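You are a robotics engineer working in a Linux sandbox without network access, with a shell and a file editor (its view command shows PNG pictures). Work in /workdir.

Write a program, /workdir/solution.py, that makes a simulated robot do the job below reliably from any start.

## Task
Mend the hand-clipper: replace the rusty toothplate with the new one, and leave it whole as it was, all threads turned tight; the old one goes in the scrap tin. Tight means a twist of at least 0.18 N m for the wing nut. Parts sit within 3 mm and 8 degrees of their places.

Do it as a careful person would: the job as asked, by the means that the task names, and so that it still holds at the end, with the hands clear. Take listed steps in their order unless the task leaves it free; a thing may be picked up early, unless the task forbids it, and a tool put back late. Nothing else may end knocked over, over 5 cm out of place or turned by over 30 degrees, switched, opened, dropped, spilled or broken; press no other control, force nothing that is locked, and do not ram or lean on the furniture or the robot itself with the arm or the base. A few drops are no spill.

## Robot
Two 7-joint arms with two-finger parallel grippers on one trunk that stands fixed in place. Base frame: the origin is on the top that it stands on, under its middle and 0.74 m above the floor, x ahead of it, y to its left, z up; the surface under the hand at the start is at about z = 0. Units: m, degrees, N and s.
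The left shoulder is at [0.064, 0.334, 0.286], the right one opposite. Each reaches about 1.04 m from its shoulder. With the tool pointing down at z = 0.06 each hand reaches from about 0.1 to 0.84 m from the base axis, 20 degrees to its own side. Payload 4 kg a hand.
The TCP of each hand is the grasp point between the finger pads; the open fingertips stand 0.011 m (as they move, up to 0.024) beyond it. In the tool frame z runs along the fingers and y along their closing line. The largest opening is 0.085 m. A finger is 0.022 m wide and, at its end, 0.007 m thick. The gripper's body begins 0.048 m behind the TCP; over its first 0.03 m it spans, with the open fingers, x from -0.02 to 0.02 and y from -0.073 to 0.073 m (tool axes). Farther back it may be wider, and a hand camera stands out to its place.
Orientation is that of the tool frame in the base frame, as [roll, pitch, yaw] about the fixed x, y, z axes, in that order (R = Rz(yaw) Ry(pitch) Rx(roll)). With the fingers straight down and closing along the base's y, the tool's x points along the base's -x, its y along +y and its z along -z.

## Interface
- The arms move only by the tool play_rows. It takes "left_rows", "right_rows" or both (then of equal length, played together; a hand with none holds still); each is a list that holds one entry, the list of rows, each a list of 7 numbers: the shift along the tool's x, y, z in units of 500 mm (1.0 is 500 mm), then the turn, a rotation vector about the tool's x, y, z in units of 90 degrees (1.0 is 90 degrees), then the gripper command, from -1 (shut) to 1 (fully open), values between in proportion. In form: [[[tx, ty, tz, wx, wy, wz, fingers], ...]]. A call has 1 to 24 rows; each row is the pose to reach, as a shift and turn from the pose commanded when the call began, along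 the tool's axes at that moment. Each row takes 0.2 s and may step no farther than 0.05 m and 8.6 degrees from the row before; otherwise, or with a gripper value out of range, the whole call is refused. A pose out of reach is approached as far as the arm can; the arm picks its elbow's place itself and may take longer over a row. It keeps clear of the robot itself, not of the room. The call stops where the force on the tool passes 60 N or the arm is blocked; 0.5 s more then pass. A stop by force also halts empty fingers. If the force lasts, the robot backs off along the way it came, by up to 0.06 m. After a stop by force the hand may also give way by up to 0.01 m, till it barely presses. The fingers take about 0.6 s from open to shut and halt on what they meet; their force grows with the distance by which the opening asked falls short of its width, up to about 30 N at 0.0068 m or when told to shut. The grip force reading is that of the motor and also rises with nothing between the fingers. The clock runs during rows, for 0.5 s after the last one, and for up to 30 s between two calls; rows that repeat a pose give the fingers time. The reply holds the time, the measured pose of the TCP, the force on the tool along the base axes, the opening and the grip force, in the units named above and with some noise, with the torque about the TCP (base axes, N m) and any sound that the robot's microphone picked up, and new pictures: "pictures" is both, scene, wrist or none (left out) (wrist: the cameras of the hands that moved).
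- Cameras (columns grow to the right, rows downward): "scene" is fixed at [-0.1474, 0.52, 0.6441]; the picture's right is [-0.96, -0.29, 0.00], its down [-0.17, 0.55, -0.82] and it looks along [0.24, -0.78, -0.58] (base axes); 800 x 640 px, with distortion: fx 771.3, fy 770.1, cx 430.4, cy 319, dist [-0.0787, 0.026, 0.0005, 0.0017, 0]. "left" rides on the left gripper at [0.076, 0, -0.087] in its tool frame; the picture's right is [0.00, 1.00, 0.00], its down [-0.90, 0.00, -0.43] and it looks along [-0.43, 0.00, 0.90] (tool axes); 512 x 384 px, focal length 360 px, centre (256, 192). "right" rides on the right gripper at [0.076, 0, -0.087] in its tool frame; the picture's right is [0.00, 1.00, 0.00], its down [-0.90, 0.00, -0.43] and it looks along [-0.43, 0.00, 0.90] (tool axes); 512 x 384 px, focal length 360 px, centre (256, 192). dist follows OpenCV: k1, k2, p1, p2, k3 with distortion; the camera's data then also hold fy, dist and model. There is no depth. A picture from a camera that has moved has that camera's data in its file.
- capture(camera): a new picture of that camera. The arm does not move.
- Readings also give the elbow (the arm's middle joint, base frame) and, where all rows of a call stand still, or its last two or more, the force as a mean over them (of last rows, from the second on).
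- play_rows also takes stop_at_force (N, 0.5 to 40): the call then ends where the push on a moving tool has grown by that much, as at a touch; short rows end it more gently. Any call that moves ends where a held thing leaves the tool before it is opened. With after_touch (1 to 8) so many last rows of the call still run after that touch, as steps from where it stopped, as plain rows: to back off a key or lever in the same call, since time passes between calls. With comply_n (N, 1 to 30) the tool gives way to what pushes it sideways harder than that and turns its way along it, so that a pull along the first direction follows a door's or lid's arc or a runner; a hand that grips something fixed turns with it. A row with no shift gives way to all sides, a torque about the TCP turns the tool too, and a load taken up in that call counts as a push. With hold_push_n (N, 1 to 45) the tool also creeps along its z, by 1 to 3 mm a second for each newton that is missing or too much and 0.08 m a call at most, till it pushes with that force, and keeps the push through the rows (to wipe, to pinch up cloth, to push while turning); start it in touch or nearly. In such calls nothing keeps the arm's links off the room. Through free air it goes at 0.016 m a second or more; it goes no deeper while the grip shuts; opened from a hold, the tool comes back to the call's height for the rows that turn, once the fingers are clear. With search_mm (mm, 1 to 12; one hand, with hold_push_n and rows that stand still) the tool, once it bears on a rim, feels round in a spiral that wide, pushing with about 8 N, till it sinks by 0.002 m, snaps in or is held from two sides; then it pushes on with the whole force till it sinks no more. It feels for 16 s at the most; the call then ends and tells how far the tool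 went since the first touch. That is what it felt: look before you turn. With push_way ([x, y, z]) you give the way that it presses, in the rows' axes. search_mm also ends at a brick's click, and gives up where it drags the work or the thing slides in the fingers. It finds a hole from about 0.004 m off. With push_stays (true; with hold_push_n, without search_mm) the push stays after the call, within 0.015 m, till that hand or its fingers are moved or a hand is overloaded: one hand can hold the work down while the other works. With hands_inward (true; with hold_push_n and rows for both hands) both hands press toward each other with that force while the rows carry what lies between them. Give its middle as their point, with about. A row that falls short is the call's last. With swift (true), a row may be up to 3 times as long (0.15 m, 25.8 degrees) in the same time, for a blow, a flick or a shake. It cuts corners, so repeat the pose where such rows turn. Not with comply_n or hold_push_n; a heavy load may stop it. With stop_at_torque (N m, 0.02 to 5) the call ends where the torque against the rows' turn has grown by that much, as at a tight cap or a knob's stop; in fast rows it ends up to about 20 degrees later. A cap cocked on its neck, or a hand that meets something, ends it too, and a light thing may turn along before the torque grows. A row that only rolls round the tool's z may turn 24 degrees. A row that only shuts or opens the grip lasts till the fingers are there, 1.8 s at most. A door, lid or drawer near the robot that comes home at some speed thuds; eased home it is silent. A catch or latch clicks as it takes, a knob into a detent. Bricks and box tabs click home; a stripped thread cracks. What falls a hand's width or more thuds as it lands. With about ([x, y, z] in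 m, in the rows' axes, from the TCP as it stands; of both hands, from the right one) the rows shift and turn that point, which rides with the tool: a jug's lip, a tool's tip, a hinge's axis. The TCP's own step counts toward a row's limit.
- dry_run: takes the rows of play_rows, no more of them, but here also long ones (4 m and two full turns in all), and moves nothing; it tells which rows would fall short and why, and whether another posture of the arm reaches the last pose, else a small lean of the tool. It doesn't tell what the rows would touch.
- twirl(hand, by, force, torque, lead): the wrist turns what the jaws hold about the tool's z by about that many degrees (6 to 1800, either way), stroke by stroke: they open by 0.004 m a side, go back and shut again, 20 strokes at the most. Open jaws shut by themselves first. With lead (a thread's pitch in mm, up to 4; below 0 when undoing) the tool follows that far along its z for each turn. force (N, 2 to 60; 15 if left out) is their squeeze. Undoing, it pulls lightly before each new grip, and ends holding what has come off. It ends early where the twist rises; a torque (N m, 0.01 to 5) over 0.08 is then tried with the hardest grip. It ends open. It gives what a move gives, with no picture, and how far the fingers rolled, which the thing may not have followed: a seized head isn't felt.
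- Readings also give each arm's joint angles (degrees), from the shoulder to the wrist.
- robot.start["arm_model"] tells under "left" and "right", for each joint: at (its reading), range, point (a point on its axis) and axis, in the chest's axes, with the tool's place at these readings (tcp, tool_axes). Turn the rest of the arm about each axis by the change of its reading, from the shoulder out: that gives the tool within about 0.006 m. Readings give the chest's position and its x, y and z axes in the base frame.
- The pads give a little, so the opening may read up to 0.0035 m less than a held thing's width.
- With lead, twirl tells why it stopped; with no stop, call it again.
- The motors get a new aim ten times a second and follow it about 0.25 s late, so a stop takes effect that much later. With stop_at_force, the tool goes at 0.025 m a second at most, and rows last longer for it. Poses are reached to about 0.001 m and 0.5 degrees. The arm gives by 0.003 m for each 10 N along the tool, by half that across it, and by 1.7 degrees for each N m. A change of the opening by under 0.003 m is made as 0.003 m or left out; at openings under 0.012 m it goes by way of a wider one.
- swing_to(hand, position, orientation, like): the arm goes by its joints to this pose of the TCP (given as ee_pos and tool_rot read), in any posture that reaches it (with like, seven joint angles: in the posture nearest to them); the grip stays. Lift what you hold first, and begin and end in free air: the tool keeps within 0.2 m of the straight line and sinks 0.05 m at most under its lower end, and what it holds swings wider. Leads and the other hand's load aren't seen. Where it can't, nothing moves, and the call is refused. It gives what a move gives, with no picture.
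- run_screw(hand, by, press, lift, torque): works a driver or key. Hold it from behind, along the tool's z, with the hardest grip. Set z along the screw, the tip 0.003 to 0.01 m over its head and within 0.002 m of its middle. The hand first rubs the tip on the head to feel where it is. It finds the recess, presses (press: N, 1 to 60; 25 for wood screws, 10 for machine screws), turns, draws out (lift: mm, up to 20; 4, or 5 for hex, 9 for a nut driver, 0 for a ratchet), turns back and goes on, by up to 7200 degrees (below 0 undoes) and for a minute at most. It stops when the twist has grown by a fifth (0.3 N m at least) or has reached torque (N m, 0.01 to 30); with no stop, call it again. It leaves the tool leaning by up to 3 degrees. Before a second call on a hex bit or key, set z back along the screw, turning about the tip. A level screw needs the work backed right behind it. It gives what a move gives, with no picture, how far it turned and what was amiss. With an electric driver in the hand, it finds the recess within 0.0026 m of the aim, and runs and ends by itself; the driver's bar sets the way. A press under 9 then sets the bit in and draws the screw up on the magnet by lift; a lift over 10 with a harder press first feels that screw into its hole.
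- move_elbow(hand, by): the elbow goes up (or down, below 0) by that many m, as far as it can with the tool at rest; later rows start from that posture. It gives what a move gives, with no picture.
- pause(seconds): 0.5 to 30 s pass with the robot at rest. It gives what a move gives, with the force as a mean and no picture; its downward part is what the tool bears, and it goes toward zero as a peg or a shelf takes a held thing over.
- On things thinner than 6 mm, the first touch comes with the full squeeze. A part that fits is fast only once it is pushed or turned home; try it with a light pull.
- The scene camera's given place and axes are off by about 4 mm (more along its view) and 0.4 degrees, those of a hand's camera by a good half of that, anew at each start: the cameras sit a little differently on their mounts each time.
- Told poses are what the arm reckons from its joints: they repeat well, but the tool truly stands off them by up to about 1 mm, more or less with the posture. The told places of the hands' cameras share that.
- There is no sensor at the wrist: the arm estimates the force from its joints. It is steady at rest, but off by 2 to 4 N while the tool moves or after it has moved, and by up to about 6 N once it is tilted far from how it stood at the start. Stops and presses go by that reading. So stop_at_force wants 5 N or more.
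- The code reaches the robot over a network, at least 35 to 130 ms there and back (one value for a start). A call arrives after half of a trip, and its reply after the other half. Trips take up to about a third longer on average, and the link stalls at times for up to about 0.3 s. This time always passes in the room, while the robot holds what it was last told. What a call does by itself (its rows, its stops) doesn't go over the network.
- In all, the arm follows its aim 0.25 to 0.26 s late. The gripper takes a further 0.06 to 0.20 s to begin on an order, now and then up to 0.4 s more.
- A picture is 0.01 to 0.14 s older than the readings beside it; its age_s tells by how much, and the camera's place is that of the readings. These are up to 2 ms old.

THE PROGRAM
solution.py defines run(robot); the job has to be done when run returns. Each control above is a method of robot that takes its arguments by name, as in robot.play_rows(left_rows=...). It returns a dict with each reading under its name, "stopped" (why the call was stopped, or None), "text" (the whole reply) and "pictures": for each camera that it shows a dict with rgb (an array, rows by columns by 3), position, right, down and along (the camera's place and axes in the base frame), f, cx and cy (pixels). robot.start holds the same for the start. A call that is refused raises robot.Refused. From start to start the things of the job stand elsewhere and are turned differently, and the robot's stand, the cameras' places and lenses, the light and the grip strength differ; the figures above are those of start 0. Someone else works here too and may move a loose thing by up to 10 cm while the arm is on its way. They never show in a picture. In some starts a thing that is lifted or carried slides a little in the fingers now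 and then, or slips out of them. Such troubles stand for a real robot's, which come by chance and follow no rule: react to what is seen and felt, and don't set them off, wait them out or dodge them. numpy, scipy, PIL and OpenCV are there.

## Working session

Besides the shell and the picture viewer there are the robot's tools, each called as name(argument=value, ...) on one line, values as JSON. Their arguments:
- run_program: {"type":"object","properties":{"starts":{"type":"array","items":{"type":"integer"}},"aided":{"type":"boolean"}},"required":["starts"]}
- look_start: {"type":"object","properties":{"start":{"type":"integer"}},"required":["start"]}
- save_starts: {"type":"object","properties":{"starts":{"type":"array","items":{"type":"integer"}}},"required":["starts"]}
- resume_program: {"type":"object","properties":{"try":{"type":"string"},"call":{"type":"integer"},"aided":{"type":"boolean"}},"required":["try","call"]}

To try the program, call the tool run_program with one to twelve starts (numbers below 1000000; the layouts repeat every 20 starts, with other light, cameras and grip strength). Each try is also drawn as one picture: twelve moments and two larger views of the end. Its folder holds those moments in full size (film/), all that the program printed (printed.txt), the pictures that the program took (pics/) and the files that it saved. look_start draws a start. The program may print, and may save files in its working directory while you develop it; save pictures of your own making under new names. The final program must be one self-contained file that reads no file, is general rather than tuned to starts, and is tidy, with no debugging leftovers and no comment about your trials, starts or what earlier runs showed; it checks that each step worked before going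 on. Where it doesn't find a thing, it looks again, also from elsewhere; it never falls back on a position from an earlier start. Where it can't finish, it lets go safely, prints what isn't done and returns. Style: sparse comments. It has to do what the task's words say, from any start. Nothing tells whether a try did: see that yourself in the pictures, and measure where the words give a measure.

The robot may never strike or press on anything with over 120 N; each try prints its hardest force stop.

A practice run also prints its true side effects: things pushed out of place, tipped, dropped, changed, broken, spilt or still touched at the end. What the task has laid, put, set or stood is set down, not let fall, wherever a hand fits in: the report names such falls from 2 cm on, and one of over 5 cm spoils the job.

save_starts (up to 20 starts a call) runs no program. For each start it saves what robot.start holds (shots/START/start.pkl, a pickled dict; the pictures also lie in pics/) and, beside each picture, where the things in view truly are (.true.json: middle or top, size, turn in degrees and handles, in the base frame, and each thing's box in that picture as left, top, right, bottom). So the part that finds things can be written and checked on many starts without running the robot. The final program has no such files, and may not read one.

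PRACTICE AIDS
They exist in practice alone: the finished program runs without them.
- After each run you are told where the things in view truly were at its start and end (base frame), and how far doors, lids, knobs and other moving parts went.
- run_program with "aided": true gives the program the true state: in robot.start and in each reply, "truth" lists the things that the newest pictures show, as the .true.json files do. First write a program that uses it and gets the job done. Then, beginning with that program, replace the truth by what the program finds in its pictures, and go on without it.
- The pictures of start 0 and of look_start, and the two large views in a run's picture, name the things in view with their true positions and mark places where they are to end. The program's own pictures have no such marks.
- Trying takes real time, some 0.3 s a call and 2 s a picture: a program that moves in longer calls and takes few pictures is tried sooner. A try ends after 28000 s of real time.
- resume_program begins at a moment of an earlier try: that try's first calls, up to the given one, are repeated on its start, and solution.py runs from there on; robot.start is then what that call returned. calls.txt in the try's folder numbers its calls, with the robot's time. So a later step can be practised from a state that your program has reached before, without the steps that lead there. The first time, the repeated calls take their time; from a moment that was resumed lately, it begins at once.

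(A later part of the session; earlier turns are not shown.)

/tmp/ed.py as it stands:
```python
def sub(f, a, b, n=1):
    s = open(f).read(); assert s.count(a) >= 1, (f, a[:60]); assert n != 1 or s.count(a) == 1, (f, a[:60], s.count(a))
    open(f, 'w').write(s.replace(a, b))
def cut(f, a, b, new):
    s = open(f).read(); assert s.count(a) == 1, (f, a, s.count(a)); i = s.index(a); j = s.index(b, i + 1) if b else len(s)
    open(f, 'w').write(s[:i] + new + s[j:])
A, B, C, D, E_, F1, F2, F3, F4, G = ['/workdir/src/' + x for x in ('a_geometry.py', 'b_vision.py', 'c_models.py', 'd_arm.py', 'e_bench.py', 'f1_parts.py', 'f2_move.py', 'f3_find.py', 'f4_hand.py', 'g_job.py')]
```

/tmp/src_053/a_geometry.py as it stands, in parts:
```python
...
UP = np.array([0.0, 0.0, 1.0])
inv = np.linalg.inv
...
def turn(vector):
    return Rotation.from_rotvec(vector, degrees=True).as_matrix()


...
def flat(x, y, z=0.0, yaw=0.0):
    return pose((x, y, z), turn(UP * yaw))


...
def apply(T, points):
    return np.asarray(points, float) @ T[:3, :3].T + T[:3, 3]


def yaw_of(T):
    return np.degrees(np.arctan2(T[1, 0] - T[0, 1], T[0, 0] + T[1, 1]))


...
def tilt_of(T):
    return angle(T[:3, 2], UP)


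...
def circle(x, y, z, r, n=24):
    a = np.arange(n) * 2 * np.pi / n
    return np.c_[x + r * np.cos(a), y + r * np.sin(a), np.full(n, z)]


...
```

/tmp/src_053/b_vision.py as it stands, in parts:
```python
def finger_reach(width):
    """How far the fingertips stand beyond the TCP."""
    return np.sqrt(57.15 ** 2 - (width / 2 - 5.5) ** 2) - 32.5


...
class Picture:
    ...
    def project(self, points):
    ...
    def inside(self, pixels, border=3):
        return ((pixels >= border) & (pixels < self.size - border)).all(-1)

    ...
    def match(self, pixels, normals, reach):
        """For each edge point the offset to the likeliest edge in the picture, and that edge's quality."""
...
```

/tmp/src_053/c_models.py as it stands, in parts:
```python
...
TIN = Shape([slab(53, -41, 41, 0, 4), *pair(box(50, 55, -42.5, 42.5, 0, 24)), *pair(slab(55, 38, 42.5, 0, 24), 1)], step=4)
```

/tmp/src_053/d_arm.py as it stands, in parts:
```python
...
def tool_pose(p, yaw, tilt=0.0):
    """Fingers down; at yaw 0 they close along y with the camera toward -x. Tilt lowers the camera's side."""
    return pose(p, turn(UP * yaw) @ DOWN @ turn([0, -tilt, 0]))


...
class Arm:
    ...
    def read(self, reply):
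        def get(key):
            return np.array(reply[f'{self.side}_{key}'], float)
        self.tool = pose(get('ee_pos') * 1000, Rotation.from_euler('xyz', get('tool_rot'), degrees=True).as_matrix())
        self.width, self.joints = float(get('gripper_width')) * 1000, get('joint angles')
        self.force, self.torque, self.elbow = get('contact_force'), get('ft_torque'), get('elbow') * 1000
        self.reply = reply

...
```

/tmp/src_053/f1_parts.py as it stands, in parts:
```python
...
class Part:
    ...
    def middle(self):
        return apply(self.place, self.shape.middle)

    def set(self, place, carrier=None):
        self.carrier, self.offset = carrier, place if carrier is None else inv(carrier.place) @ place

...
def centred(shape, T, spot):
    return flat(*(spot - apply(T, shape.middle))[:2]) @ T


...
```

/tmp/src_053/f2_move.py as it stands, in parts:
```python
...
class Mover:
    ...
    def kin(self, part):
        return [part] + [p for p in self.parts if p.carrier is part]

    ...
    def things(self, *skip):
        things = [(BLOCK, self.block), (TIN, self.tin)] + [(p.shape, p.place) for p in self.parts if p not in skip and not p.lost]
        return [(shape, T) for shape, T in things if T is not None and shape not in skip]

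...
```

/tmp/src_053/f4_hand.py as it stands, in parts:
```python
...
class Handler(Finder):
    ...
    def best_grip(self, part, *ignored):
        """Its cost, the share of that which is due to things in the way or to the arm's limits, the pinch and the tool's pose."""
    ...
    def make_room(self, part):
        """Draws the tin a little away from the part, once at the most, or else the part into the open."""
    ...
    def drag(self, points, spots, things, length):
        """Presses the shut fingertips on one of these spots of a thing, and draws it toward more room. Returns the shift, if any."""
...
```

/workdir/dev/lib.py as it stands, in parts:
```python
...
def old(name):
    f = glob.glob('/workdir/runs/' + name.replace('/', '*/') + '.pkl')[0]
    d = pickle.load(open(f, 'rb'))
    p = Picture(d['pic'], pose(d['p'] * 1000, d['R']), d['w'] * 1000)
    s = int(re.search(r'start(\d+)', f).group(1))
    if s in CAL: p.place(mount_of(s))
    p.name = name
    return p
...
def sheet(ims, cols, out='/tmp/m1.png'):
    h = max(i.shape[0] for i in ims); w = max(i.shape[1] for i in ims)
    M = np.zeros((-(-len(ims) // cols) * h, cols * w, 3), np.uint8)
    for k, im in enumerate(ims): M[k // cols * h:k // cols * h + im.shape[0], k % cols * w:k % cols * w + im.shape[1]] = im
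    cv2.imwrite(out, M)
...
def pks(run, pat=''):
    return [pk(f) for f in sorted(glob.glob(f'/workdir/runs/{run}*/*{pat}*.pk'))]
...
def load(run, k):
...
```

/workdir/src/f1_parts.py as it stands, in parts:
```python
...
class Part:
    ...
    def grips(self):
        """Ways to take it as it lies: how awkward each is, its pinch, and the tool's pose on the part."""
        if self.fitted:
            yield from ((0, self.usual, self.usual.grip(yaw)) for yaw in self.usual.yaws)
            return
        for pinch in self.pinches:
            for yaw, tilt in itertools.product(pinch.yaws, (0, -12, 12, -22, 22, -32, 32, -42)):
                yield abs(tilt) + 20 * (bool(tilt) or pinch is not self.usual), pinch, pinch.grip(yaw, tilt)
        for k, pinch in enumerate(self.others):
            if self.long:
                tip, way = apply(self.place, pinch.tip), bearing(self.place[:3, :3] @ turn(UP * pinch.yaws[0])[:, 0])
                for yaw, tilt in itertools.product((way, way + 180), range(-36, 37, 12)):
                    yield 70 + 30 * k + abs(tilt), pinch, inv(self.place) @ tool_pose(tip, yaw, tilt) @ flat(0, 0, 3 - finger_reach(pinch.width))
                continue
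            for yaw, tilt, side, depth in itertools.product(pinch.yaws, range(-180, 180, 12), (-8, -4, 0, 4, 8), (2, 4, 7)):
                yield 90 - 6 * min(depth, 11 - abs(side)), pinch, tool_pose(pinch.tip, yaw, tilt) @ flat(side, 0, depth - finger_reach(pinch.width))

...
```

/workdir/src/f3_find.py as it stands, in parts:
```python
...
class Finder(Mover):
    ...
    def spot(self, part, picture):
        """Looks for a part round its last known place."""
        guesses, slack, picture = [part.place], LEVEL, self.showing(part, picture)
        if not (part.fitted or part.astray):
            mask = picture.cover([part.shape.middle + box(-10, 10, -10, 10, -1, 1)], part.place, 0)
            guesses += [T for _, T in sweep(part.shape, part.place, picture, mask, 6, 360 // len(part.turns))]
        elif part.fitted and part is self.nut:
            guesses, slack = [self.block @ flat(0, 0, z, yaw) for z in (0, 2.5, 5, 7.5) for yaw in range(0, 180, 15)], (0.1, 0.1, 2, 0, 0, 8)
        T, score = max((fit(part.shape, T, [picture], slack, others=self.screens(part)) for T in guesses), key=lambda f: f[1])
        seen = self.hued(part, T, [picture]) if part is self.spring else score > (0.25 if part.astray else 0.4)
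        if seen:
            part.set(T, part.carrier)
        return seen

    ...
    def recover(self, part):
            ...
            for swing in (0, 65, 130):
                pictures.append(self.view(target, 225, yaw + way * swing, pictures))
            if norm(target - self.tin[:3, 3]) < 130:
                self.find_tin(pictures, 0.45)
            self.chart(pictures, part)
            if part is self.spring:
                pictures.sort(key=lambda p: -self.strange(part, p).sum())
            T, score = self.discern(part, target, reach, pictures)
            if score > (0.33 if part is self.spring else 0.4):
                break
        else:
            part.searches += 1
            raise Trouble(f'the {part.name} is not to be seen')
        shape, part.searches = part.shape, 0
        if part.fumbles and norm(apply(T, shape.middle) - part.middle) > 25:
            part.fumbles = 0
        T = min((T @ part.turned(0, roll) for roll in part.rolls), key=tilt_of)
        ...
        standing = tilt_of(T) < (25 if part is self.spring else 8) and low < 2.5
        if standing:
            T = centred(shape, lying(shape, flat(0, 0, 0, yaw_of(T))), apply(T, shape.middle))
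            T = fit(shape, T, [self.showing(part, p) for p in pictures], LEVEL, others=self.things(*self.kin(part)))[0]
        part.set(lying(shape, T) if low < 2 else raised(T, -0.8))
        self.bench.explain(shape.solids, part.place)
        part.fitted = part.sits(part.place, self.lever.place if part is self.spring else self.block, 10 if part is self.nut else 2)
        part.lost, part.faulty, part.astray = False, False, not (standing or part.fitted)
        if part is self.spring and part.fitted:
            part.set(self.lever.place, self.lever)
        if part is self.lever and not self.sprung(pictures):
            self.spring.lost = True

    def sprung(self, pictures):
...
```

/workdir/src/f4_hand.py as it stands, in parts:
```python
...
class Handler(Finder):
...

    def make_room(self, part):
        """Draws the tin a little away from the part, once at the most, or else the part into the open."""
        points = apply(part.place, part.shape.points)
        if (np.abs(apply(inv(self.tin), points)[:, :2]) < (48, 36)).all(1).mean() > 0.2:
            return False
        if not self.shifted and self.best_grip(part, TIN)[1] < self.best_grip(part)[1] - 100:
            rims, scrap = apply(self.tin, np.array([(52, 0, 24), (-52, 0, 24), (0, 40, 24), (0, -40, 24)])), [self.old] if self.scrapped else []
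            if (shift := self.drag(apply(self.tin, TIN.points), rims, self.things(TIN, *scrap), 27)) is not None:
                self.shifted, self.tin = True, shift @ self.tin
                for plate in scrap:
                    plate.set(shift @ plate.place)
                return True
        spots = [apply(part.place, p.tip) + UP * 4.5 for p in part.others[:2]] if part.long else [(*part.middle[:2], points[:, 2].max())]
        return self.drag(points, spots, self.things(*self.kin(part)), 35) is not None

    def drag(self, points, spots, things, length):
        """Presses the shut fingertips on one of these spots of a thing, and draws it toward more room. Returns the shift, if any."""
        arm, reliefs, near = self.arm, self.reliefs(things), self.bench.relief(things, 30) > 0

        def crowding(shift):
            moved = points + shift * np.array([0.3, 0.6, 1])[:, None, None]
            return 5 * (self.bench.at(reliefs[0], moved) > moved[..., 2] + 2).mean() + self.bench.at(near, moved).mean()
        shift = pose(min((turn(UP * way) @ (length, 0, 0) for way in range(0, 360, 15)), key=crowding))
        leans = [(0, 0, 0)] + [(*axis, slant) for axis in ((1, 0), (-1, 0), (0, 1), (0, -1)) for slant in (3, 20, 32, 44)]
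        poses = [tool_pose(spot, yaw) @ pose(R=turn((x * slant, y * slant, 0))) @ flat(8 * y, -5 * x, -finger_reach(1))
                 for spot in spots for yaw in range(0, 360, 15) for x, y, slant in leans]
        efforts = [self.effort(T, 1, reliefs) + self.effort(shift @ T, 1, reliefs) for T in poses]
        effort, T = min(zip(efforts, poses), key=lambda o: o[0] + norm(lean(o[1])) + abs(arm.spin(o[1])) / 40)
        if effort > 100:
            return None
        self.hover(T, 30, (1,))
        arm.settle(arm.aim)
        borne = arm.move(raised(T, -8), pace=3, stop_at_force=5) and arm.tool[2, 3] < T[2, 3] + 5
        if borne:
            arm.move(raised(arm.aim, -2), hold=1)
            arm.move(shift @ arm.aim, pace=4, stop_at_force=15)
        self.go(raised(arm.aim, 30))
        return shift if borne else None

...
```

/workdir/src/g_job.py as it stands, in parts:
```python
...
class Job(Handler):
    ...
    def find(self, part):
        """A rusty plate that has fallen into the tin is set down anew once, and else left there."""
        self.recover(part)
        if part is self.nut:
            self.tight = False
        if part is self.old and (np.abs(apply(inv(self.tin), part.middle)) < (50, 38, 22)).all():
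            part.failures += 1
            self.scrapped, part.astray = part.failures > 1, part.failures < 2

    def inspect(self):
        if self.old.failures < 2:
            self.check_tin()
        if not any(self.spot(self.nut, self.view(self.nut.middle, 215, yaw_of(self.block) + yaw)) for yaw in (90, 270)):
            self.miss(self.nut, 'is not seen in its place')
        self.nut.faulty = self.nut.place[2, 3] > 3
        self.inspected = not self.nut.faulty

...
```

View /tmp/m1.png

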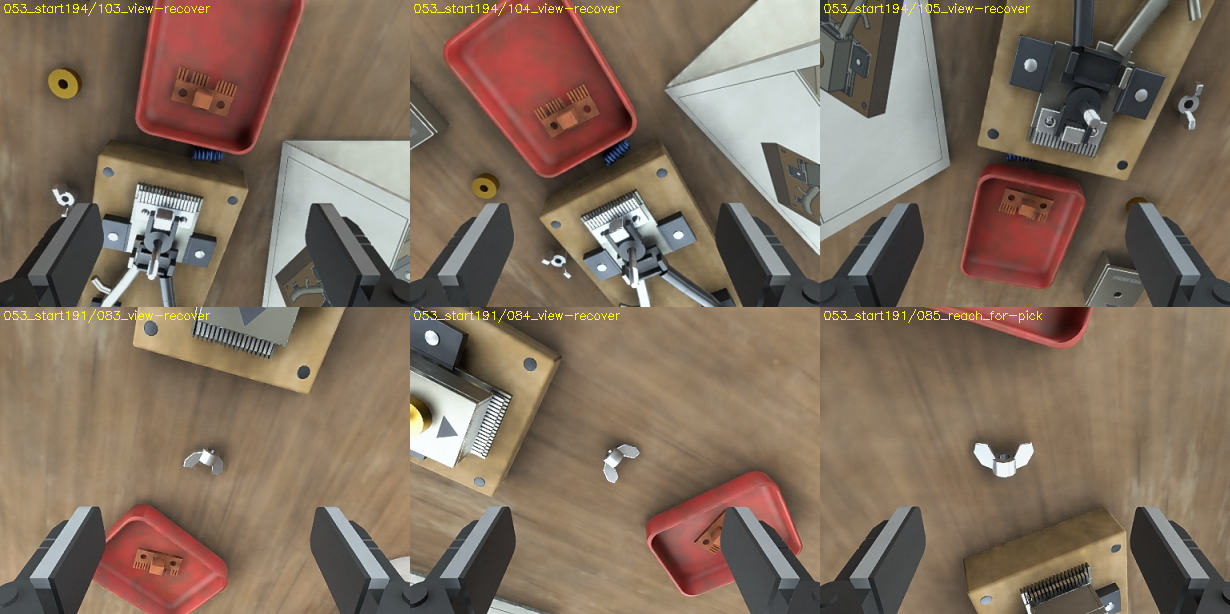

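```bash
cd /workdir; cat > /tmp/t2.py <<'Q'
exec(open('/workdir/dev/lib.py').read())
import collections
out = collections.defaultdict(list)
for f in sorted(glob.glob('/workdir/runs/04[3-9]*/log.txt') + glob.glob('/workdir/runs/05*/log.txt')):
    run = f.split('/')[-2]
    for blk in re.split(r'\n(?=\d+ )', open(f).read()):
        m = re.match(r'(\d+) pick up the (.*?) \|', blk)
        g = re.findall(r'choose_grip #\d+ (.*?) \((.*?)\) w\S+ \((\S+) (\S+) (\S+) y(\S+) t\S+\)   pinch (\S+) lean \[(.*?)\]', blk)
        if not m or not g: continue
        name, place, x, y, z, yaw, width, ln = g[0]
        if name in ('finger lever', 'thumb handle'): continue
        s = pickle.load(open(f'/workdir/runs/{run}/state{int(m.group(1)):02d}.sv', 'rb'))
        P = s['parts'][name][0]
        if tilt_of(P) < 35: continue
        part = {'wing nut': (0, 0, 84.5 if width == '34.3' else 74.5), 'washer': (0, 0, 65.9), 'head cover': (0, 0, 53) if width == '42.8' else (0, -1.5, 58), 'spring': (0, -20.5, 50.5)}.get(name, (0, 20, 36.4) if width == '42.2' else (0, 21.3, 36.4))
        axis = turn(np.array(ln.split(), float)) @ -UP
        depth = (np.array([x, y, z], float) + axis * finger_reach(float(width)) - apply(P, part)) @ axis
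        res = 'miss' if 'not between' in blk or 'Slipped' in blk else 'met' if 'met some' in blk else 'ok' if 'TROUBLE' not in blk else None
        if res: out[name.split()[-1], width, round(depth)].append(res)
for k in sorted(out): print(k, collections.Counter(out[k]))
Q
python /tmp/t2.py
```

```text
('cover', '42.8', 7) Counter({'ok': 7})
('cover', '56.9', 4) Counter({'ok': 3})
('cover', '56.9', 7) Counter({'ok': 3})
('nut', '32', -3) Counter({'miss': 2})
('nut', '32', -1) Counter({'ok': 1})
('nut', '32', 1) Counter({'miss': 1})
('nut', '32', 3) Counter({'miss': 1})
('nut', '32', 5) Counter({'ok': 1})
('nut', '34.3', 2) Counter({'ok': 4, 'miss': 3})
('nut', '34.3', 4) Counter({'ok': 1})
('spring', '12', 2) Counter({'ok': 2, 'met': 1})
('spring', '12', 7) Counter({'ok': 1})
('toothplate', '42.2', 2) Counter({'met': 3, 'miss': 2})
('toothplate', '42.2', 7) Counter({'ok': 2, 'miss': 1})
('washer', '20', -3) Counter({'ok': 1})
('washer', '20', 2) Counter({'met': 5, 'miss': 1, 'ok': 1})
('washer', '20', 4) Counter({'ok': 1})
('washer', '20', 7) Counter({'ok': 1})
```

```bash
cd /workdir; cat > /tmp/e1.py <<'Q'
exec(open('/tmp/ed.py').read())
sub(F1, "yield 90 - 6 * min(depth, 11 - abs(side)), pinch, tool_pose(pinch.tip, yaw, tilt) @ flat(side, 0, depth - finger_reach(pinch.width))",
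 "shallow = 7 - min(depth, 11 - abs(side))\n                yield 48 + 2 * shallow ** 2, pinch, tool_pose(pinch.tip, yaw, tilt) @ flat(side, 0, depth - finger_reach(pinch.width))")
sub(F3, "score > (0.25 if part.astray else 0.4)", "score > (0.25 if part.astray else 0.3 if part is self.old else 0.4)")
sub(F3, "if score > (0.33 if part is self.spring else 0.4):", "if score > (0.33 if part in (self.spring, self.old) else 0.4):")
sub(F3, '''        if part is self.spring and part.fitted:
            part.set(self.lever.place, self.lever)
''', '''        if part is self.spring and part.fitted:
            part.set(self.lever.place, self.lever)
        elif part.fitted:
            part.set(centred(shape, flat(0, 0, 0, yaw_of(T)), part.middle))
''')
cut(F4, "    def make_room(self, part):", "    def drag(self", '''    def make_room(self, part):
        """Draws the part into the open, or the tin away from it."""
        points = apply(part.place, part.shape.points)
        beyond_tin = (np.abs(apply(inv(self.tin), points)[:, :2]) - (48, 36)).max(1)
        if (beyond_tin < 0).mean() > 0.2:
            return False
        if self.best_grip(part, TIN)[1] < self.best_grip(part)[1] - 100 and self.shift_tin():
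            return True
        spots = [apply(part.place, p.tip) + UP * 4.5 for p in part.others[:2]] if part.long else [(*part.middle[:2], points[:, 2].max())]
        return self.drag(points, spots, self.things(*self.kin(part)), 35) is not None or beyond_tin.min() < 30 and self.shift_tin()

    def shift_tin(self):
        """Draws the tin a little aside, once at the most."""
        rims, scrap = apply(self.tin, np.array([(52, 0, 24), (-52, 0, 24), (0, 40, 24), (0, -40, 24)])), [self.old] if self.scrapped else []
        if self.shifted or (shift := self.drag(apply(self.tin, TIN.points), rims, self.things(TIN, *scrap), 27)) is None:
            return False
        self.shifted, self.tin = True, shift @ self.tin
        for plate in scrap:
            plate.set(shift @ plate.place)
        return True

''')
sub(G, '''"""A rusty plate that has fallen into the tin is set down anew once, and else left there."""''', '''"""A rusty plate that has fallen into the tin is set down anew, and left there only if that keeps failing."""''')
sub(G, "self.scrapped, part.astray = part.failures > 1, part.failures < 2", "self.scrapped, part.astray = part.failures > 4, part.failures <= 4")
sub(G, "        if self.old.failures < 2:\n", "        if self.old.failures <= 4:\n")
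Q
python /tmp/e1.py; grep "discern.*spring\|FORCED\|truth" runs/053_start188/log.txt | cut -c1-220; cat > /tmp/t1.py <<'Q'
exec(open('/workdir/dev/lib.py').read())
P = pks('053_start188'); X = np.array([55., 5, 6]); ims = []
for p in P[30:75]:
    u = p.project(X)
    if p.inside(u, 20) and apply(p.view, X)[2] > 0:
        im = cv2.resize(p.rgb[..., ::-1], None, fx=2, fy=2, interpolation=cv2.INTER_CUBIC); c = (2 * u).astype(int); cv2.circle(im, tuple(c.tolist()), 30, (0, 0, 255), 1)
        im = cv2.copyMakeBorder(im, 120, 120, 120, 120, 0)[c[1]:c[1] + 240, c[0]:c[0] + 240].copy(); cv2.putText(im, p.name[-22:], (3, 12), 0, 0.4, (0, 255, 255), 1); ims.append(im)
print(len(ims)); sheet(ims[:15], 5)
Q
python /tmp/t1.py
```

```text
   FORCED wing nut 5 7 [ 127.5 -116.3   56.8]
   truth [('wing nut', [0.133, -0.116, 0.01], 155.0, 0, [0.0, 0.019])]
   FORCED finger lever 3 17 [293.3 -70.   78.4]
   truth [('finger lever', [0.277, -0.112, 0.042], -7.0, 1, [0.037, 0.048]), ('coil spring', [0.172, -0.035, 0.006], 71.0, 120, [-0.002, 0.014])]
      discern #38 spring [269.81 -72.46  20.  ] 130 score 0.00 cpu 0
      discern #49 spring [ 241.36 -160.39   30.  ] 130 score 0.00 cpu 0
      discern #52 spring [251.71  78.9   -0.  ] 80 score 0.00 cpu 0
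      discern #64 spring [269.81 -72.46  20.  ] 130 score 0.00 cpu 0
      discern #75 spring [ 241.36 -160.39   30.  ] 130 score 0.00 cpu 0
      discern #78 spring [252.91  85.18   0.  ] 80 score 0.00 cpu 0
17
```

View /tmp/m1.png

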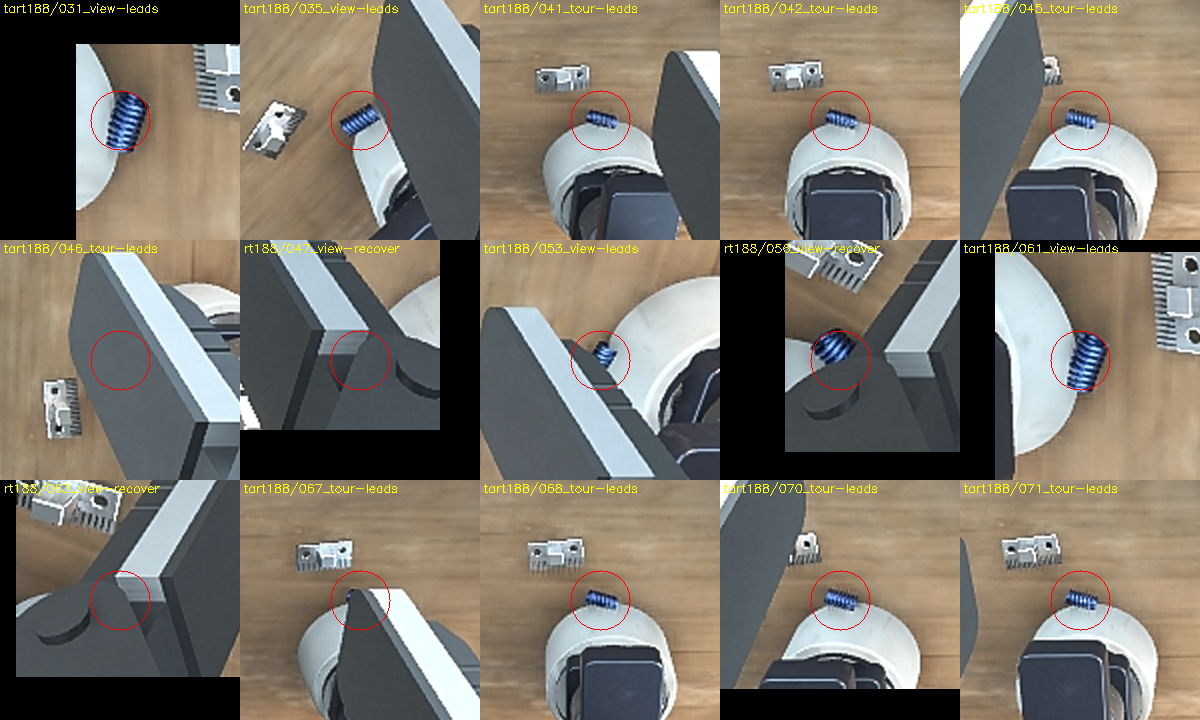

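```bash
cd /workdir; wc -l src/*.py; ls; cat src/a_geometry.py src/b_vision.py
```

```text
  170 src/a_geometry.py
  269 src/b_vision.py
   41 src/c_models.py
  176 src/d_arm.py
  118 src/e_bench.py
   96 src/f1_parts.py
  156 src/f2_move.py
  237 src/f3_find.py
  264 src/f4_hand.py
  330 src/g_job.py
 1857 total
__pycache__
dev
pics
runs
shots
solution.py
src
start0
"""Mend the hand-clipper. Lengths are in mm and angles in degrees, except at the robot's interface."""
import copy
import itertools

import cv2
import numpy as np
from scipy import ndimage
from scipy.spatial import ConvexHull
from scipy.spatial.transform import Rotation

UP = np.array([0.0, 0.0, 1.0])
inv = np.linalg.inv
norm = np.linalg.norm


def unit(v):
    return v / np.maximum(norm(v, axis=-1, keepdims=True), 1e-9)


def wrap(angle):
    return (angle + 180) % 360 - 180


def turn(vector):
    return Rotation.from_rotvec(vector, degrees=True).as_matrix()


def rotvec(R):
    return Rotation.from_matrix(R[:3, :3]).as_rotvec(degrees=True)


def pose(p=(0, 0, 0), R=np.eye(3)):
    T = np.eye(4)
    T[:3, :3], T[:3, 3] = R[:3, :3], p
    return T


def flat(x, y, z=0.0, yaw=0.0):
    return pose((x, y, z), turn(UP * yaw))


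def about(point, R):
    return pose(point, R) @ pose(-point)


def raised(T, dz):
    return flat(0, 0, dz) @ T


def apply(T, points):
    return np.asarray(points, float) @ T[:3, :3].T + T[:3, 3]


def yaw_of(T):
    return np.degrees(np.arctan2(T[1, 0] - T[0, 1], T[0, 0] + T[1, 1]))


def angle(a, b):
    return np.degrees(np.arctan2(norm(np.cross(a, b)), np.dot(a, b)))


def tilt_of(T):
    return angle(T[:3, 2], UP)


def align(a, b):
    """The least turn that takes direction a to b."""
    axis = np.cross(a, b)
    if norm(axis) < 1e-6:
        axis = np.cross(a, np.eye(3)[np.argmin(np.abs(a))])
    return turn(unit(axis) * angle(a, b))


def box(x0, x1, y0, y1, z0, z1):
    return np.array([(x, y, z) for x in (x0, x1) for y in (y0, y1) for z in (z0, z1)], float)


def circle(x, y, z, r, n=24):
    a = np.arange(n) * 2 * np.pi / n
    return np.c_[x + r * np.cos(a), y + r * np.sin(a), np.full(n, z)]


def cylinder(x, y, r, z0, z1, n=24):
    return np.vstack([circle(x, y, z0, r, n), circle(x, y, z1, r, n)])


def rod(nodes, z, r, tall=None):
    nodes, solids = np.array([(x, y, z) for x, y in nodes], float), []
    ring = circle(0, 0, 0, 1, 12)
    for a, b in zip(nodes, nodes[1:]):
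        section = np.outer(ring[:, 0], unit(np.cross(b - a, UP))) * r + np.outer(ring[:, 1], UP) * (tall or r)
        solids.append(np.vstack([a + section, b + section]))
    return solids


def pair(solid, axis=0):
    return [solid, solid * np.where(np.arange(3) == axis, -1, 1)]


class Shape:
    """Convex solids, and marks: outlines of holes or print, anticlockwise as seen from outside."""

    def __init__(self, solids, marks=(), step=1.5):
        self.solids = [np.asarray(s, float) for s in solids]
        hulls = [ConvexHull(s) for s in self.solids]
        faces = [np.unique(h.equations.round(5), axis=0) for h in hulls]
        self.planes = np.vstack(faces)
        self.first = np.cumsum([0] + [len(f) for f in faces[:-1]])
        self.corners = np.vstack(self.solids)
        self.low, self.high = self.corners.min(0), self.corners.max(0)
        self.middle = (self.low + self.high) / 2
        self.radius = norm(self.corners - self.middle, axis=1).max()
        self.inner = np.vstack([(s + s.mean(0)) / 2 for s in self.solids])
        vertices = np.vstack([self.corners, *marks])
        edges, start = [], 0
        for k, hull in enumerate(hulls):
            normals = hull.equations[:, :3]
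            for i, others in enumerate(hull.neighbors):
                for corner, j in enumerate(others):
                    if i < j and normals[i] @ normals[j] < 0.9999:
                        edges.append([*(start + np.delete(hull.simplices[i], corner)), k, *normals[i], *normals[j]])
            start += len(hull.points)
        for mark in marks:
            normal = unit(np.cross(mark[1] - mark[0], mark[2] - mark[1]))
            edges += [[start + i, start + (i + 1) % len(mark), -1, *normal, *normal] for i in range(len(mark))]
            start += len(mark)
        edges = np.array(edges)
        ends = edges[:, :2].astype(int)
        spans = vertices[ends[:, 1]] - vertices[ends[:, 0]]
        counts = np.maximum(np.round(norm(spans, axis=1) / step), 1).astype(int)
        which = np.repeat(np.arange(len(edges)), counts)
        share = np.concatenate([(np.arange(c) + 0.5) / c for c in counts])
        points = vertices[ends[which, 0]] + spans[which] * share[:, None]
        n1, n2, owner = edges[which, 3:6], edges[which, 6:9], edges[which, 2]
        sharp = (n1 * n2).sum(1) < 0.6
        inward = np.where(sharp, -0.1, 0)[:, None]
        keep = (owner < 0) | ((self.depth(points + 0.3 * n1 + inward * n2) < 0) & (self.depth(points + 0.3 * n2 + inward * n1) < 0))
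        self.points, self.tangents, self.n1, self.n2 = points[keep], unit(spans[which])[keep], n1[keep], n2[keep]
        self.marked = owner[keep] < 0
        self.sharp = sharp[keep]
        self.length = (norm(spans, axis=1) / counts)[which][keep]
        self.bias = np.zeros(len(self.points))

    def depth(self, points):
        """How far inside each point lies; below 0 it is at least that far outside."""
        gaps = points @ self.planes[:, :3].T + self.planes[:, 3]
        return -np.maximum.reduceat(gaps, self.first, axis=1).min(1)

    def rests(self):
        """Its downward directions when it lies still on a level top, the steadiest first."""
        centre = np.average([s.mean(0) for s in self.solids], 0, [ConvexHull(s).volume for s in self.solids])
        planes = ConvexHull(self.corners).equations
        normals, heights = planes[:, :3], -planes @ (*centre, 1)
        stable = ((normals * heights[:, None]) @ normals.T - heights).max(1) < 0.05
        return [normals[i] for i in np.argsort(heights) if stable[i]]

    def hides(self, points, eye, margin):
        a = points @ self.planes[:, :3].T + self.planes[:, 3] - margin
        slope = self.planes[:, :3] @ eye + self.planes[:, 3] - margin - a
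        t = -a / np.where(np.abs(slope) < 1e-9, 1e-9, slope)
        enter = np.maximum.reduceat(np.where(slope < 0, t, 0), self.first, axis=1)
        leave = np.minimum.reduceat(np.where(slope < 0, 1, t), self.first, axis=1)
        return (np.maximum(enter, 0) < np.minimum(leave, 1)).any(1)

    def outline(self, eye):
        """Indices of the edge points that are seen from eye."""
        sight = unit(eye - self.points)
        a, b = (sight * self.n1).sum(1), (sight * self.n2).sum(1)
        index = np.flatnonzero(np.where(self.marked, a > 0.25, (a * b < 0) | (self.sharp & (a > 0.12) & (b > 0.12))))
        return index[~self.hides(self.points[index], eye, -0.25)]


def finger_reach(width):
    """How far the fingertips stand beyond the TCP."""
    return np.sqrt(57.15 ** 2 - (width / 2 - 5.5) ** 2) - 32.5


def hand_solids(width):
    h, tip = width / 2, finger_reach(width)
    pad = box(-11, 11, h, h + 7.5, tip - 38, tip)
    finger = np.array([(x, h + y, tip + z) for x in (-13.5, 13.5) for y, z in ((6, -18), (12, -19), (32, -50), (24, -58), (2, -46))])
    link = np.array([(x, y, z) for x in (-19.5, 19.5) for y, z in ((h + 1, tip - 40), (h + 12, tip - 40), (6, -68), (20, -74))])
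    strut = np.array([(x, y, z) for x in (-14, 14) for y, z in ((h + 20, tip - 48), (h + 32, tip - 48), (h + 32, -75), (28, -75))])
    return [s for solid in (pad, finger, link, strut) for s in pair(solid, 1)]


HANDS = {}


def hand_shape(width):
    width = round(width)
    if width not in HANDS:
        HANDS[width] = Shape(hand_solids(width), step=5)
    return HANDS[width]


def camera_pose(data):
    axes = np.stack([data['right'], data['down'], data['along']], 1)
    return pose(np.array(data['position']) * 1000, Rotation.from_matrix(axes).as_matrix())


class Picture:
    def __init__(self, data, tool, width):
        self.told = camera_pose(data)
        self.place(np.eye(4))
        self.focal = np.array([data['f'], data.get('fy', data['f'])], float)
        self.centre = np.array([data['cx'], data['cy']], float)
        self.dist = np.array(data['dist'], float) if data.get('dist') is not None else np.zeros(5)
        self.rgb = np.asarray(data['rgb'])
        self.size = np.array(self.rgb.shape[1::-1])
        r, g, b = cv2.split(cv2.GaussianBlur(self.rgb.astype(np.float32), (0, 0), 0.7))
        light = (r + g + b) / 3 + 20
        self.features = cv2.merge([13 * np.sqrt(light), 130 * (r - b) / light, 130 * (r + b - 2 * g) / light * 0.7])
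        r, g, b = np.log([r + 8, g + 8, b + 8])
        self.tint = cv2.GaussianBlur(cv2.merge([r - b, r + b - 2 * g, (r + g + b) / 3]), (0, 0), 0.8)
        self.tool, self.width, self.cached = tool, width, None

    def place(self, mount):
        self.camera = self.told @ mount
        self.eye, self.view = self.camera[:3, 3], inv(self.camera)

    def painted(self, shade):
        """The same view, showing only this shade."""
        other = copy.copy(self)
        other.features, other.cached = cv2.GaussianBlur(np.dstack([shade] * 3) * 60, (0, 0), 0.8), None
        return other

    def project(self, points):
        local = apply(self.view, points)
        xy = local[..., :2] / np.maximum(local[..., 2:], 1)
        if self.dist.any():
            k1, k2, p1, p2, k3 = self.dist[:5]
            x, y = xy[..., 0], xy[..., 1]
            r2 = np.minimum(x * x + y * y, 1.2)
            gain = 1 + r2 * (k1 + r2 * (k2 + r2 * k3))
            xy = np.stack([x * gain + 2 * p1 * x * y + p2 * (r2 + 2 * x * x), y * gain + p1 * (r2 + 2 * y * y) + 2 * p2 * x * y], -1)
        return xy * self.focal + self.centre

    def ground(self, pixels, z):
        """Where the rays through these pixels meet the height z."""
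        K = np.array([[self.focal[0], 0, self.centre[0]], [0, self.focal[1], self.centre[1]], [0, 0, 1]])
        xy = cv2.undistortPoints(np.reshape(pixels, (-1, 1, 2)).astype(float), K, self.dist)[:, 0]
        rays = np.c_[xy, np.ones(len(xy))] @ self.camera[:3, :3].T
        return (self.eye + rays * (z - self.eye[2]) / np.minimum(rays[:, 2:], -1e-3)).reshape(*np.shape(pixels)[:-1], 3)

    def spots(self, z):
        return self.ground(np.moveaxis(np.indices(self.size[::-1])[::-1], 0, 2), z)

    def scale(self, point):
        """mm for each pixel."""
        return apply(self.view, point)[2] / self.focal[0]

    def inside(self, pixels, border=3):
        return ((pixels >= border) & (pixels < self.size - border)).all(-1)

    def sample(self, image, pixels):
        pixels = pixels.astype(np.float32)
        return cv2.remap(image, pixels[..., 0], pixels[..., 1], cv2.INTER_LINEAR, borderMode=cv2.BORDER_REPLICATE)

    def cover(self, solids, T, grow):
        """The pixels that these solids take up."""
        mask = np.zeros(self.rgb.shape[:2], np.uint8)
        for solid in solids:
            points = apply(T, solid)
            if apply(self.view, points)[:, 2].min() > 5:
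                cv2.fillConvexPoly(mask, cv2.convexHull(self.project(points).round().astype(np.int32)), 1)
        return cv2.dilate(mask, np.ones((2 * grow + 1,) * 2, np.uint8)) > 0

    def ridges(self):
        """For twelve directions, how well an edge near each pixel faces that way."""
        if self.cached is None:
            gx, gy = (cv2.Sobel(self.features, cv2.CV_32F, *d, scale=1 / 8) for d in ((1, 0), (0, 1)))
            a, b, energy = (cv2.GaussianBlur(v.sum(2), (0, 0), 0.7) for v in (gx * gx - gy * gy, 2 * gx * gy, gx * gx + gy * gy))
            facing = [np.maximum((a * np.cos(t) + b * np.sin(t)) / (energy + 30), 0) ** 3 for t in np.arange(12) * np.pi / 6]
            self.cached = np.array([cv2.dilate(f.astype(np.float32), np.ones((3, 3), np.uint8)) for f in facing])
            self.cached -= 0.6 * self.cached.mean(0)
            self.cached[:, [0, -1]] = self.cached[:, :, [0, -1]] = 0
        return self.cached

    def sees(self, points, others):
        seen = self.inside(self.project(points))
        for screen, S, margin in [(s, S, -0.25) for s, S in others] + [(hand_shape(self.width), self.tool, 1.0)]:
            S = inv(S)
            seen[seen] = ~screen.hides(apply(S, points[seen]), apply(S, self.eye), margin)
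        return seen

    def edges(self, shape, T, others=(), clip=True):
        """The shape's visible edge points: their indices, places, pixels and normals in the picture."""
        index = shape.outline(apply(inv(T), self.eye))
        points = apply(T, shape.points[index])
        pixels = self.project(points)
        along = self.project(points + shape.tangents[index] @ T[:3, :3].T) - pixels
        seen = norm(along, axis=1) * norm(points - self.eye, axis=1) > 0.3 * self.focal[0]
        if clip:
            seen[seen] = self.sees(points[seen], others)
        index, normals = index[seen], unit(along[seen])[:, ::-1] * (-1, 1)
        return index, points[seen], pixels[seen] + normals * shape.bias[index, None], normals

    def rate(self, shape, T, shifts):
        """Roughly how well the shape fits the picture at each of these shifts from T."""
        _, points, _, normals = self.edges(shape, T, clip=False)
        if len(points) < 12:
            return np.zeros(len(shifts))
        some = np.linspace(0, len(points) - 1, 80).astype(int)
        way = np.round(np.arctan2(normals[some, 1], normals[some, 0]) * 12 / np.pi).astype(int) % 12
        u = np.clip(self.project(points[some] + shifts[:, None]).round(), 0, self.size - 1).astype(int)
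        return self.ridges()[way, u[..., 1], u[..., 0]].mean(1)

    def match(self, pixels, normals, reach):
        """For each edge point the offset to the likeliest edge in the picture, and that edge's quality."""
        n = int(np.ceil(2 * reach + 2)) * 2
        steps = np.arange(-n, n + 1) / 2
        line = pixels[:, None] + steps[None, :, None] * normals[:, None]
        side = np.c_[normals[:, 1], -normals[:, 0]][:, None] * 1.2
        left, mid, right = (self.sample(self.features, line + k * side) for k in (-1, 0, 1))
        profile = (left + mid + right) / 3
        across = norm(profile[:, 2:] - profile[:, :-2], axis=2)
        lengthwise = norm(left - right, axis=2)[:, 1:-1] / 2.4
        quality = across ** 2 / (across ** 2 + 2 * lengthwise ** 2 + 6.0 ** 2)
        a, b, c = across[:, :-2], across[:, 1:-1], across[:, 2:]
        merit = np.where((b >= a) & (b > c), quality[:, 1:-1] * b ** 0.3, 0) * np.exp(-0.5 * (steps[2:-2] / reach) ** 2)
        rows, k = np.arange(len(pixels)), merit.argmax(1)
        a, b, c = a[rows, k], b[rows, k], c[rows, k]
        offsets = steps[2:-2][k] + np.clip(0.25 * (a - c) / np.minimum(a - 2 * b + c, -1e-6), -0.25, 0.25)
        return offsets, quality[:, 1:-1][rows, k] * (merit[rows, k] > 0)

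    def jacobian(self, points, normals, pivot):
        """Pixels along the normals for each mm and degree that the points move about the pivot."""
        local = apply(self.view, points)
        n = normals * self.focal
        rate = (np.c_[n, -(n * local[:, :2]).sum(1) / local[:, 2]] / local[:, 2:]) @ self.view[:3, :3]
        return np.c_[rate, np.radians(np.cross(points - pivot, rate))]


def nudge(T, step, pivot):
    return pose(step[:3]) @ about(pivot, turn(step[3:])) @ T


def weigh(shape, index, offsets, quality, reach):
    return quality * shape.length[index] / (1 + (offsets / (0.6 * reach)) ** 2)


def fit(shape, T, pictures, slack, frame=None, others=(), reaches=(4, 2.5, 1.5, 1, 0.8)):
    """Move the shape till its edges lie on the pictures'. slack: how far it is expected to go along and about frame's axes."""
    frame = pose(apply(T, shape.middle)) if frame is None else frame
    pivot, axes = frame[:3, 3], np.kron(np.eye(2), frame[:3, :3])
    stiffness, moved, score = np.diag(np.maximum(slack, 1e-3) ** -2.0), np.zeros(6), 0.0
    for reach in reaches:
        H, g, found, total = stiffness.copy(), -stiffness @ moved, 0.0, 10.0
        for picture in pictures:
            index, points, pixels, normals = picture.edges(shape, T, others)
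            if len(index):
                offsets, quality = picture.match(pixels, normals, reach)
                J = picture.jacobian(points, normals, pivot) @ axes
                weights = weigh(shape, index, offsets, quality, reach)
                H += J.T @ (J * weights[:, None])
                g += J.T @ (weights * offsets)
                found += (shape.length[index] * quality * np.exp(-offsets ** 2 / 2)).sum()
                total += shape.length[index].sum()
        step = np.linalg.solve(H, g)
        T, moved, score = nudge(T, axes @ step, pivot), moved + step, found / total
    return T, score


def imprint(shape, T, picture, others):
    """A copy of the shape with the edges just as this picture shows them."""
    index, _, pixels, normals = picture.edges(shape, T, others)
    seen = copy.copy(shape)
    seen.bias, seen.length = shape.bias.copy(), 0.15 * shape.length
    if len(index):
        offsets, quality = picture.match(pixels, normals, 1)
        good = (np.abs(offsets) < 1.5) & (quality > 0.3)
        seen.bias[index[good]], seen.length[index[good]] = offsets[good], (shape.length[index] * quality)[good]
    return seen


def sweep(shape, rest, picture, mask, keep, yaws=360, stride=2):
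    """The likeliest poses of a shape that lies as in rest, with its middle on a pixel of the mask."""
    middle, guesses = apply(rest, shape.middle), []
    rest = flat(-middle[0], -middle[1]) @ rest
    pixels = np.argwhere(mask[::stride, ::stride])[:, ::-1] * stride
    if not len(pixels):
        return []
    spots = picture.ground(pixels, middle[2]) * (1, 1, 0)
    tiles = pixels // (36 * stride) @ (1, 100)
    for tile in np.unique(tiles):
        near, best = spots[tiles == tile], []
        centre = near.mean(0)
        distance = norm(picture.eye - centre)
        if distance < 900:
            for yaw in np.arange(0, yaws, np.clip(0.35 * stride * distance / shape.radius, 3, 15)):
                scores = picture.rate(shape, flat(*centre, yaw) @ rest, near - centre)
                best.append((scores.max(), flat(*near[scores.argmax()], yaw) @ rest))
        guesses += sorted(best, key=lambda g: -g[0])[:3]
    return sorted(guesses, key=lambda g: -g[0])[:keep]


def triangulate(shape, T, pictures):
    """Moves the shape along the first camera's line of sight to where the others see it best."""
    shifts = np.outer(np.arange(-24, 25), unit(apply(T, shape.middle) - pictures[0].eye))
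    return pose(shifts[sum(p.rate(shape, T, shifts) for p in pictures[1:]).argmax()]) @ T


def variants(shape, T, pictures, keep):
    """The likeliest poses that differ from T by a turn about one of the shape's main axes, and a shift."""
    centre = shape.points.mean(0)
    axes = np.linalg.svd(shape.points - centre, full_matrices=False)[2]
    turns = [turn(axes[0] * roll) @ turn(axes[2] * flip) for roll in range(0, 360, 20) for flip in (0, 180)]
    turns += [turn(axis * way * step * min(300 / shape.radius, 15)) for axis in axes[1:] for way in (-1, 1) for step in range(1, 6)]
    shifts = np.array(list(itertools.product((-6, -4, -2, -1, 0, 1, 2, 4, 6), *[range(-3, 4)] * 2))) * np.array([1.5, 1, 1]) * min(shape.radius / 15, 2) @ axes @ T[:3, :3].T
    guesses = []
    for S in (T @ about(centre, R) for R in turns):
        scores = sum(p.rate(shape, S, shifts) for p in pictures)
        guesses.append((scores.max(), pose(shifts[scores.argmax()]) @ S))
    return [S for _, S in sorted(guesses, key=lambda g: -g[0])[:keep]]


def calibrate(shape, T, pictures, others):
    """The camera's true place on its mount, and with it that of a shape that stands on the table."""
    mount = np.eye(4)
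    stiffness, moved = np.diag(np.array([3, 3, 3, 0.5, 0.5, 0.5, 20, 20, 5]) ** -2.0), np.zeros(9)
    for reach in (8, 6, 4, 4, 3, 2, 2, 1.5, 1, 1, 0.8, 0.8):
        H, g = stiffness.copy(), -stiffness @ moved
        for picture in pictures:
            picture.place(mount)
            index, points, pixels, normals = picture.edges(shape, T, [(other, T) for other in others])
            if len(index):
                offsets, quality = picture.match(pixels, normals, reach)
                J = np.c_[-picture.jacobian(points, normals, picture.eye) @ np.kron(np.eye(2), picture.camera[:3, :3]),
                          picture.jacobian(points, normals, T[:3, 3])[:, [0, 1, 5]]]
                weights = weigh(shape, index, offsets, quality, reach) / 20
                H += J.T @ (J * weights[:, None])
                g += J.T @ (weights * offsets)
        step = np.linalg.solve(H, g)
        mount, moved = mount @ pose(step[:3], turn(step[3:6])), moved + step
        T = nudge(T, np.array([*step[6:8], 0, 0, 0, step[8]]), T[:3, 3])
    for picture in pictures:
        picture.place(mount)
    return mount, T
```

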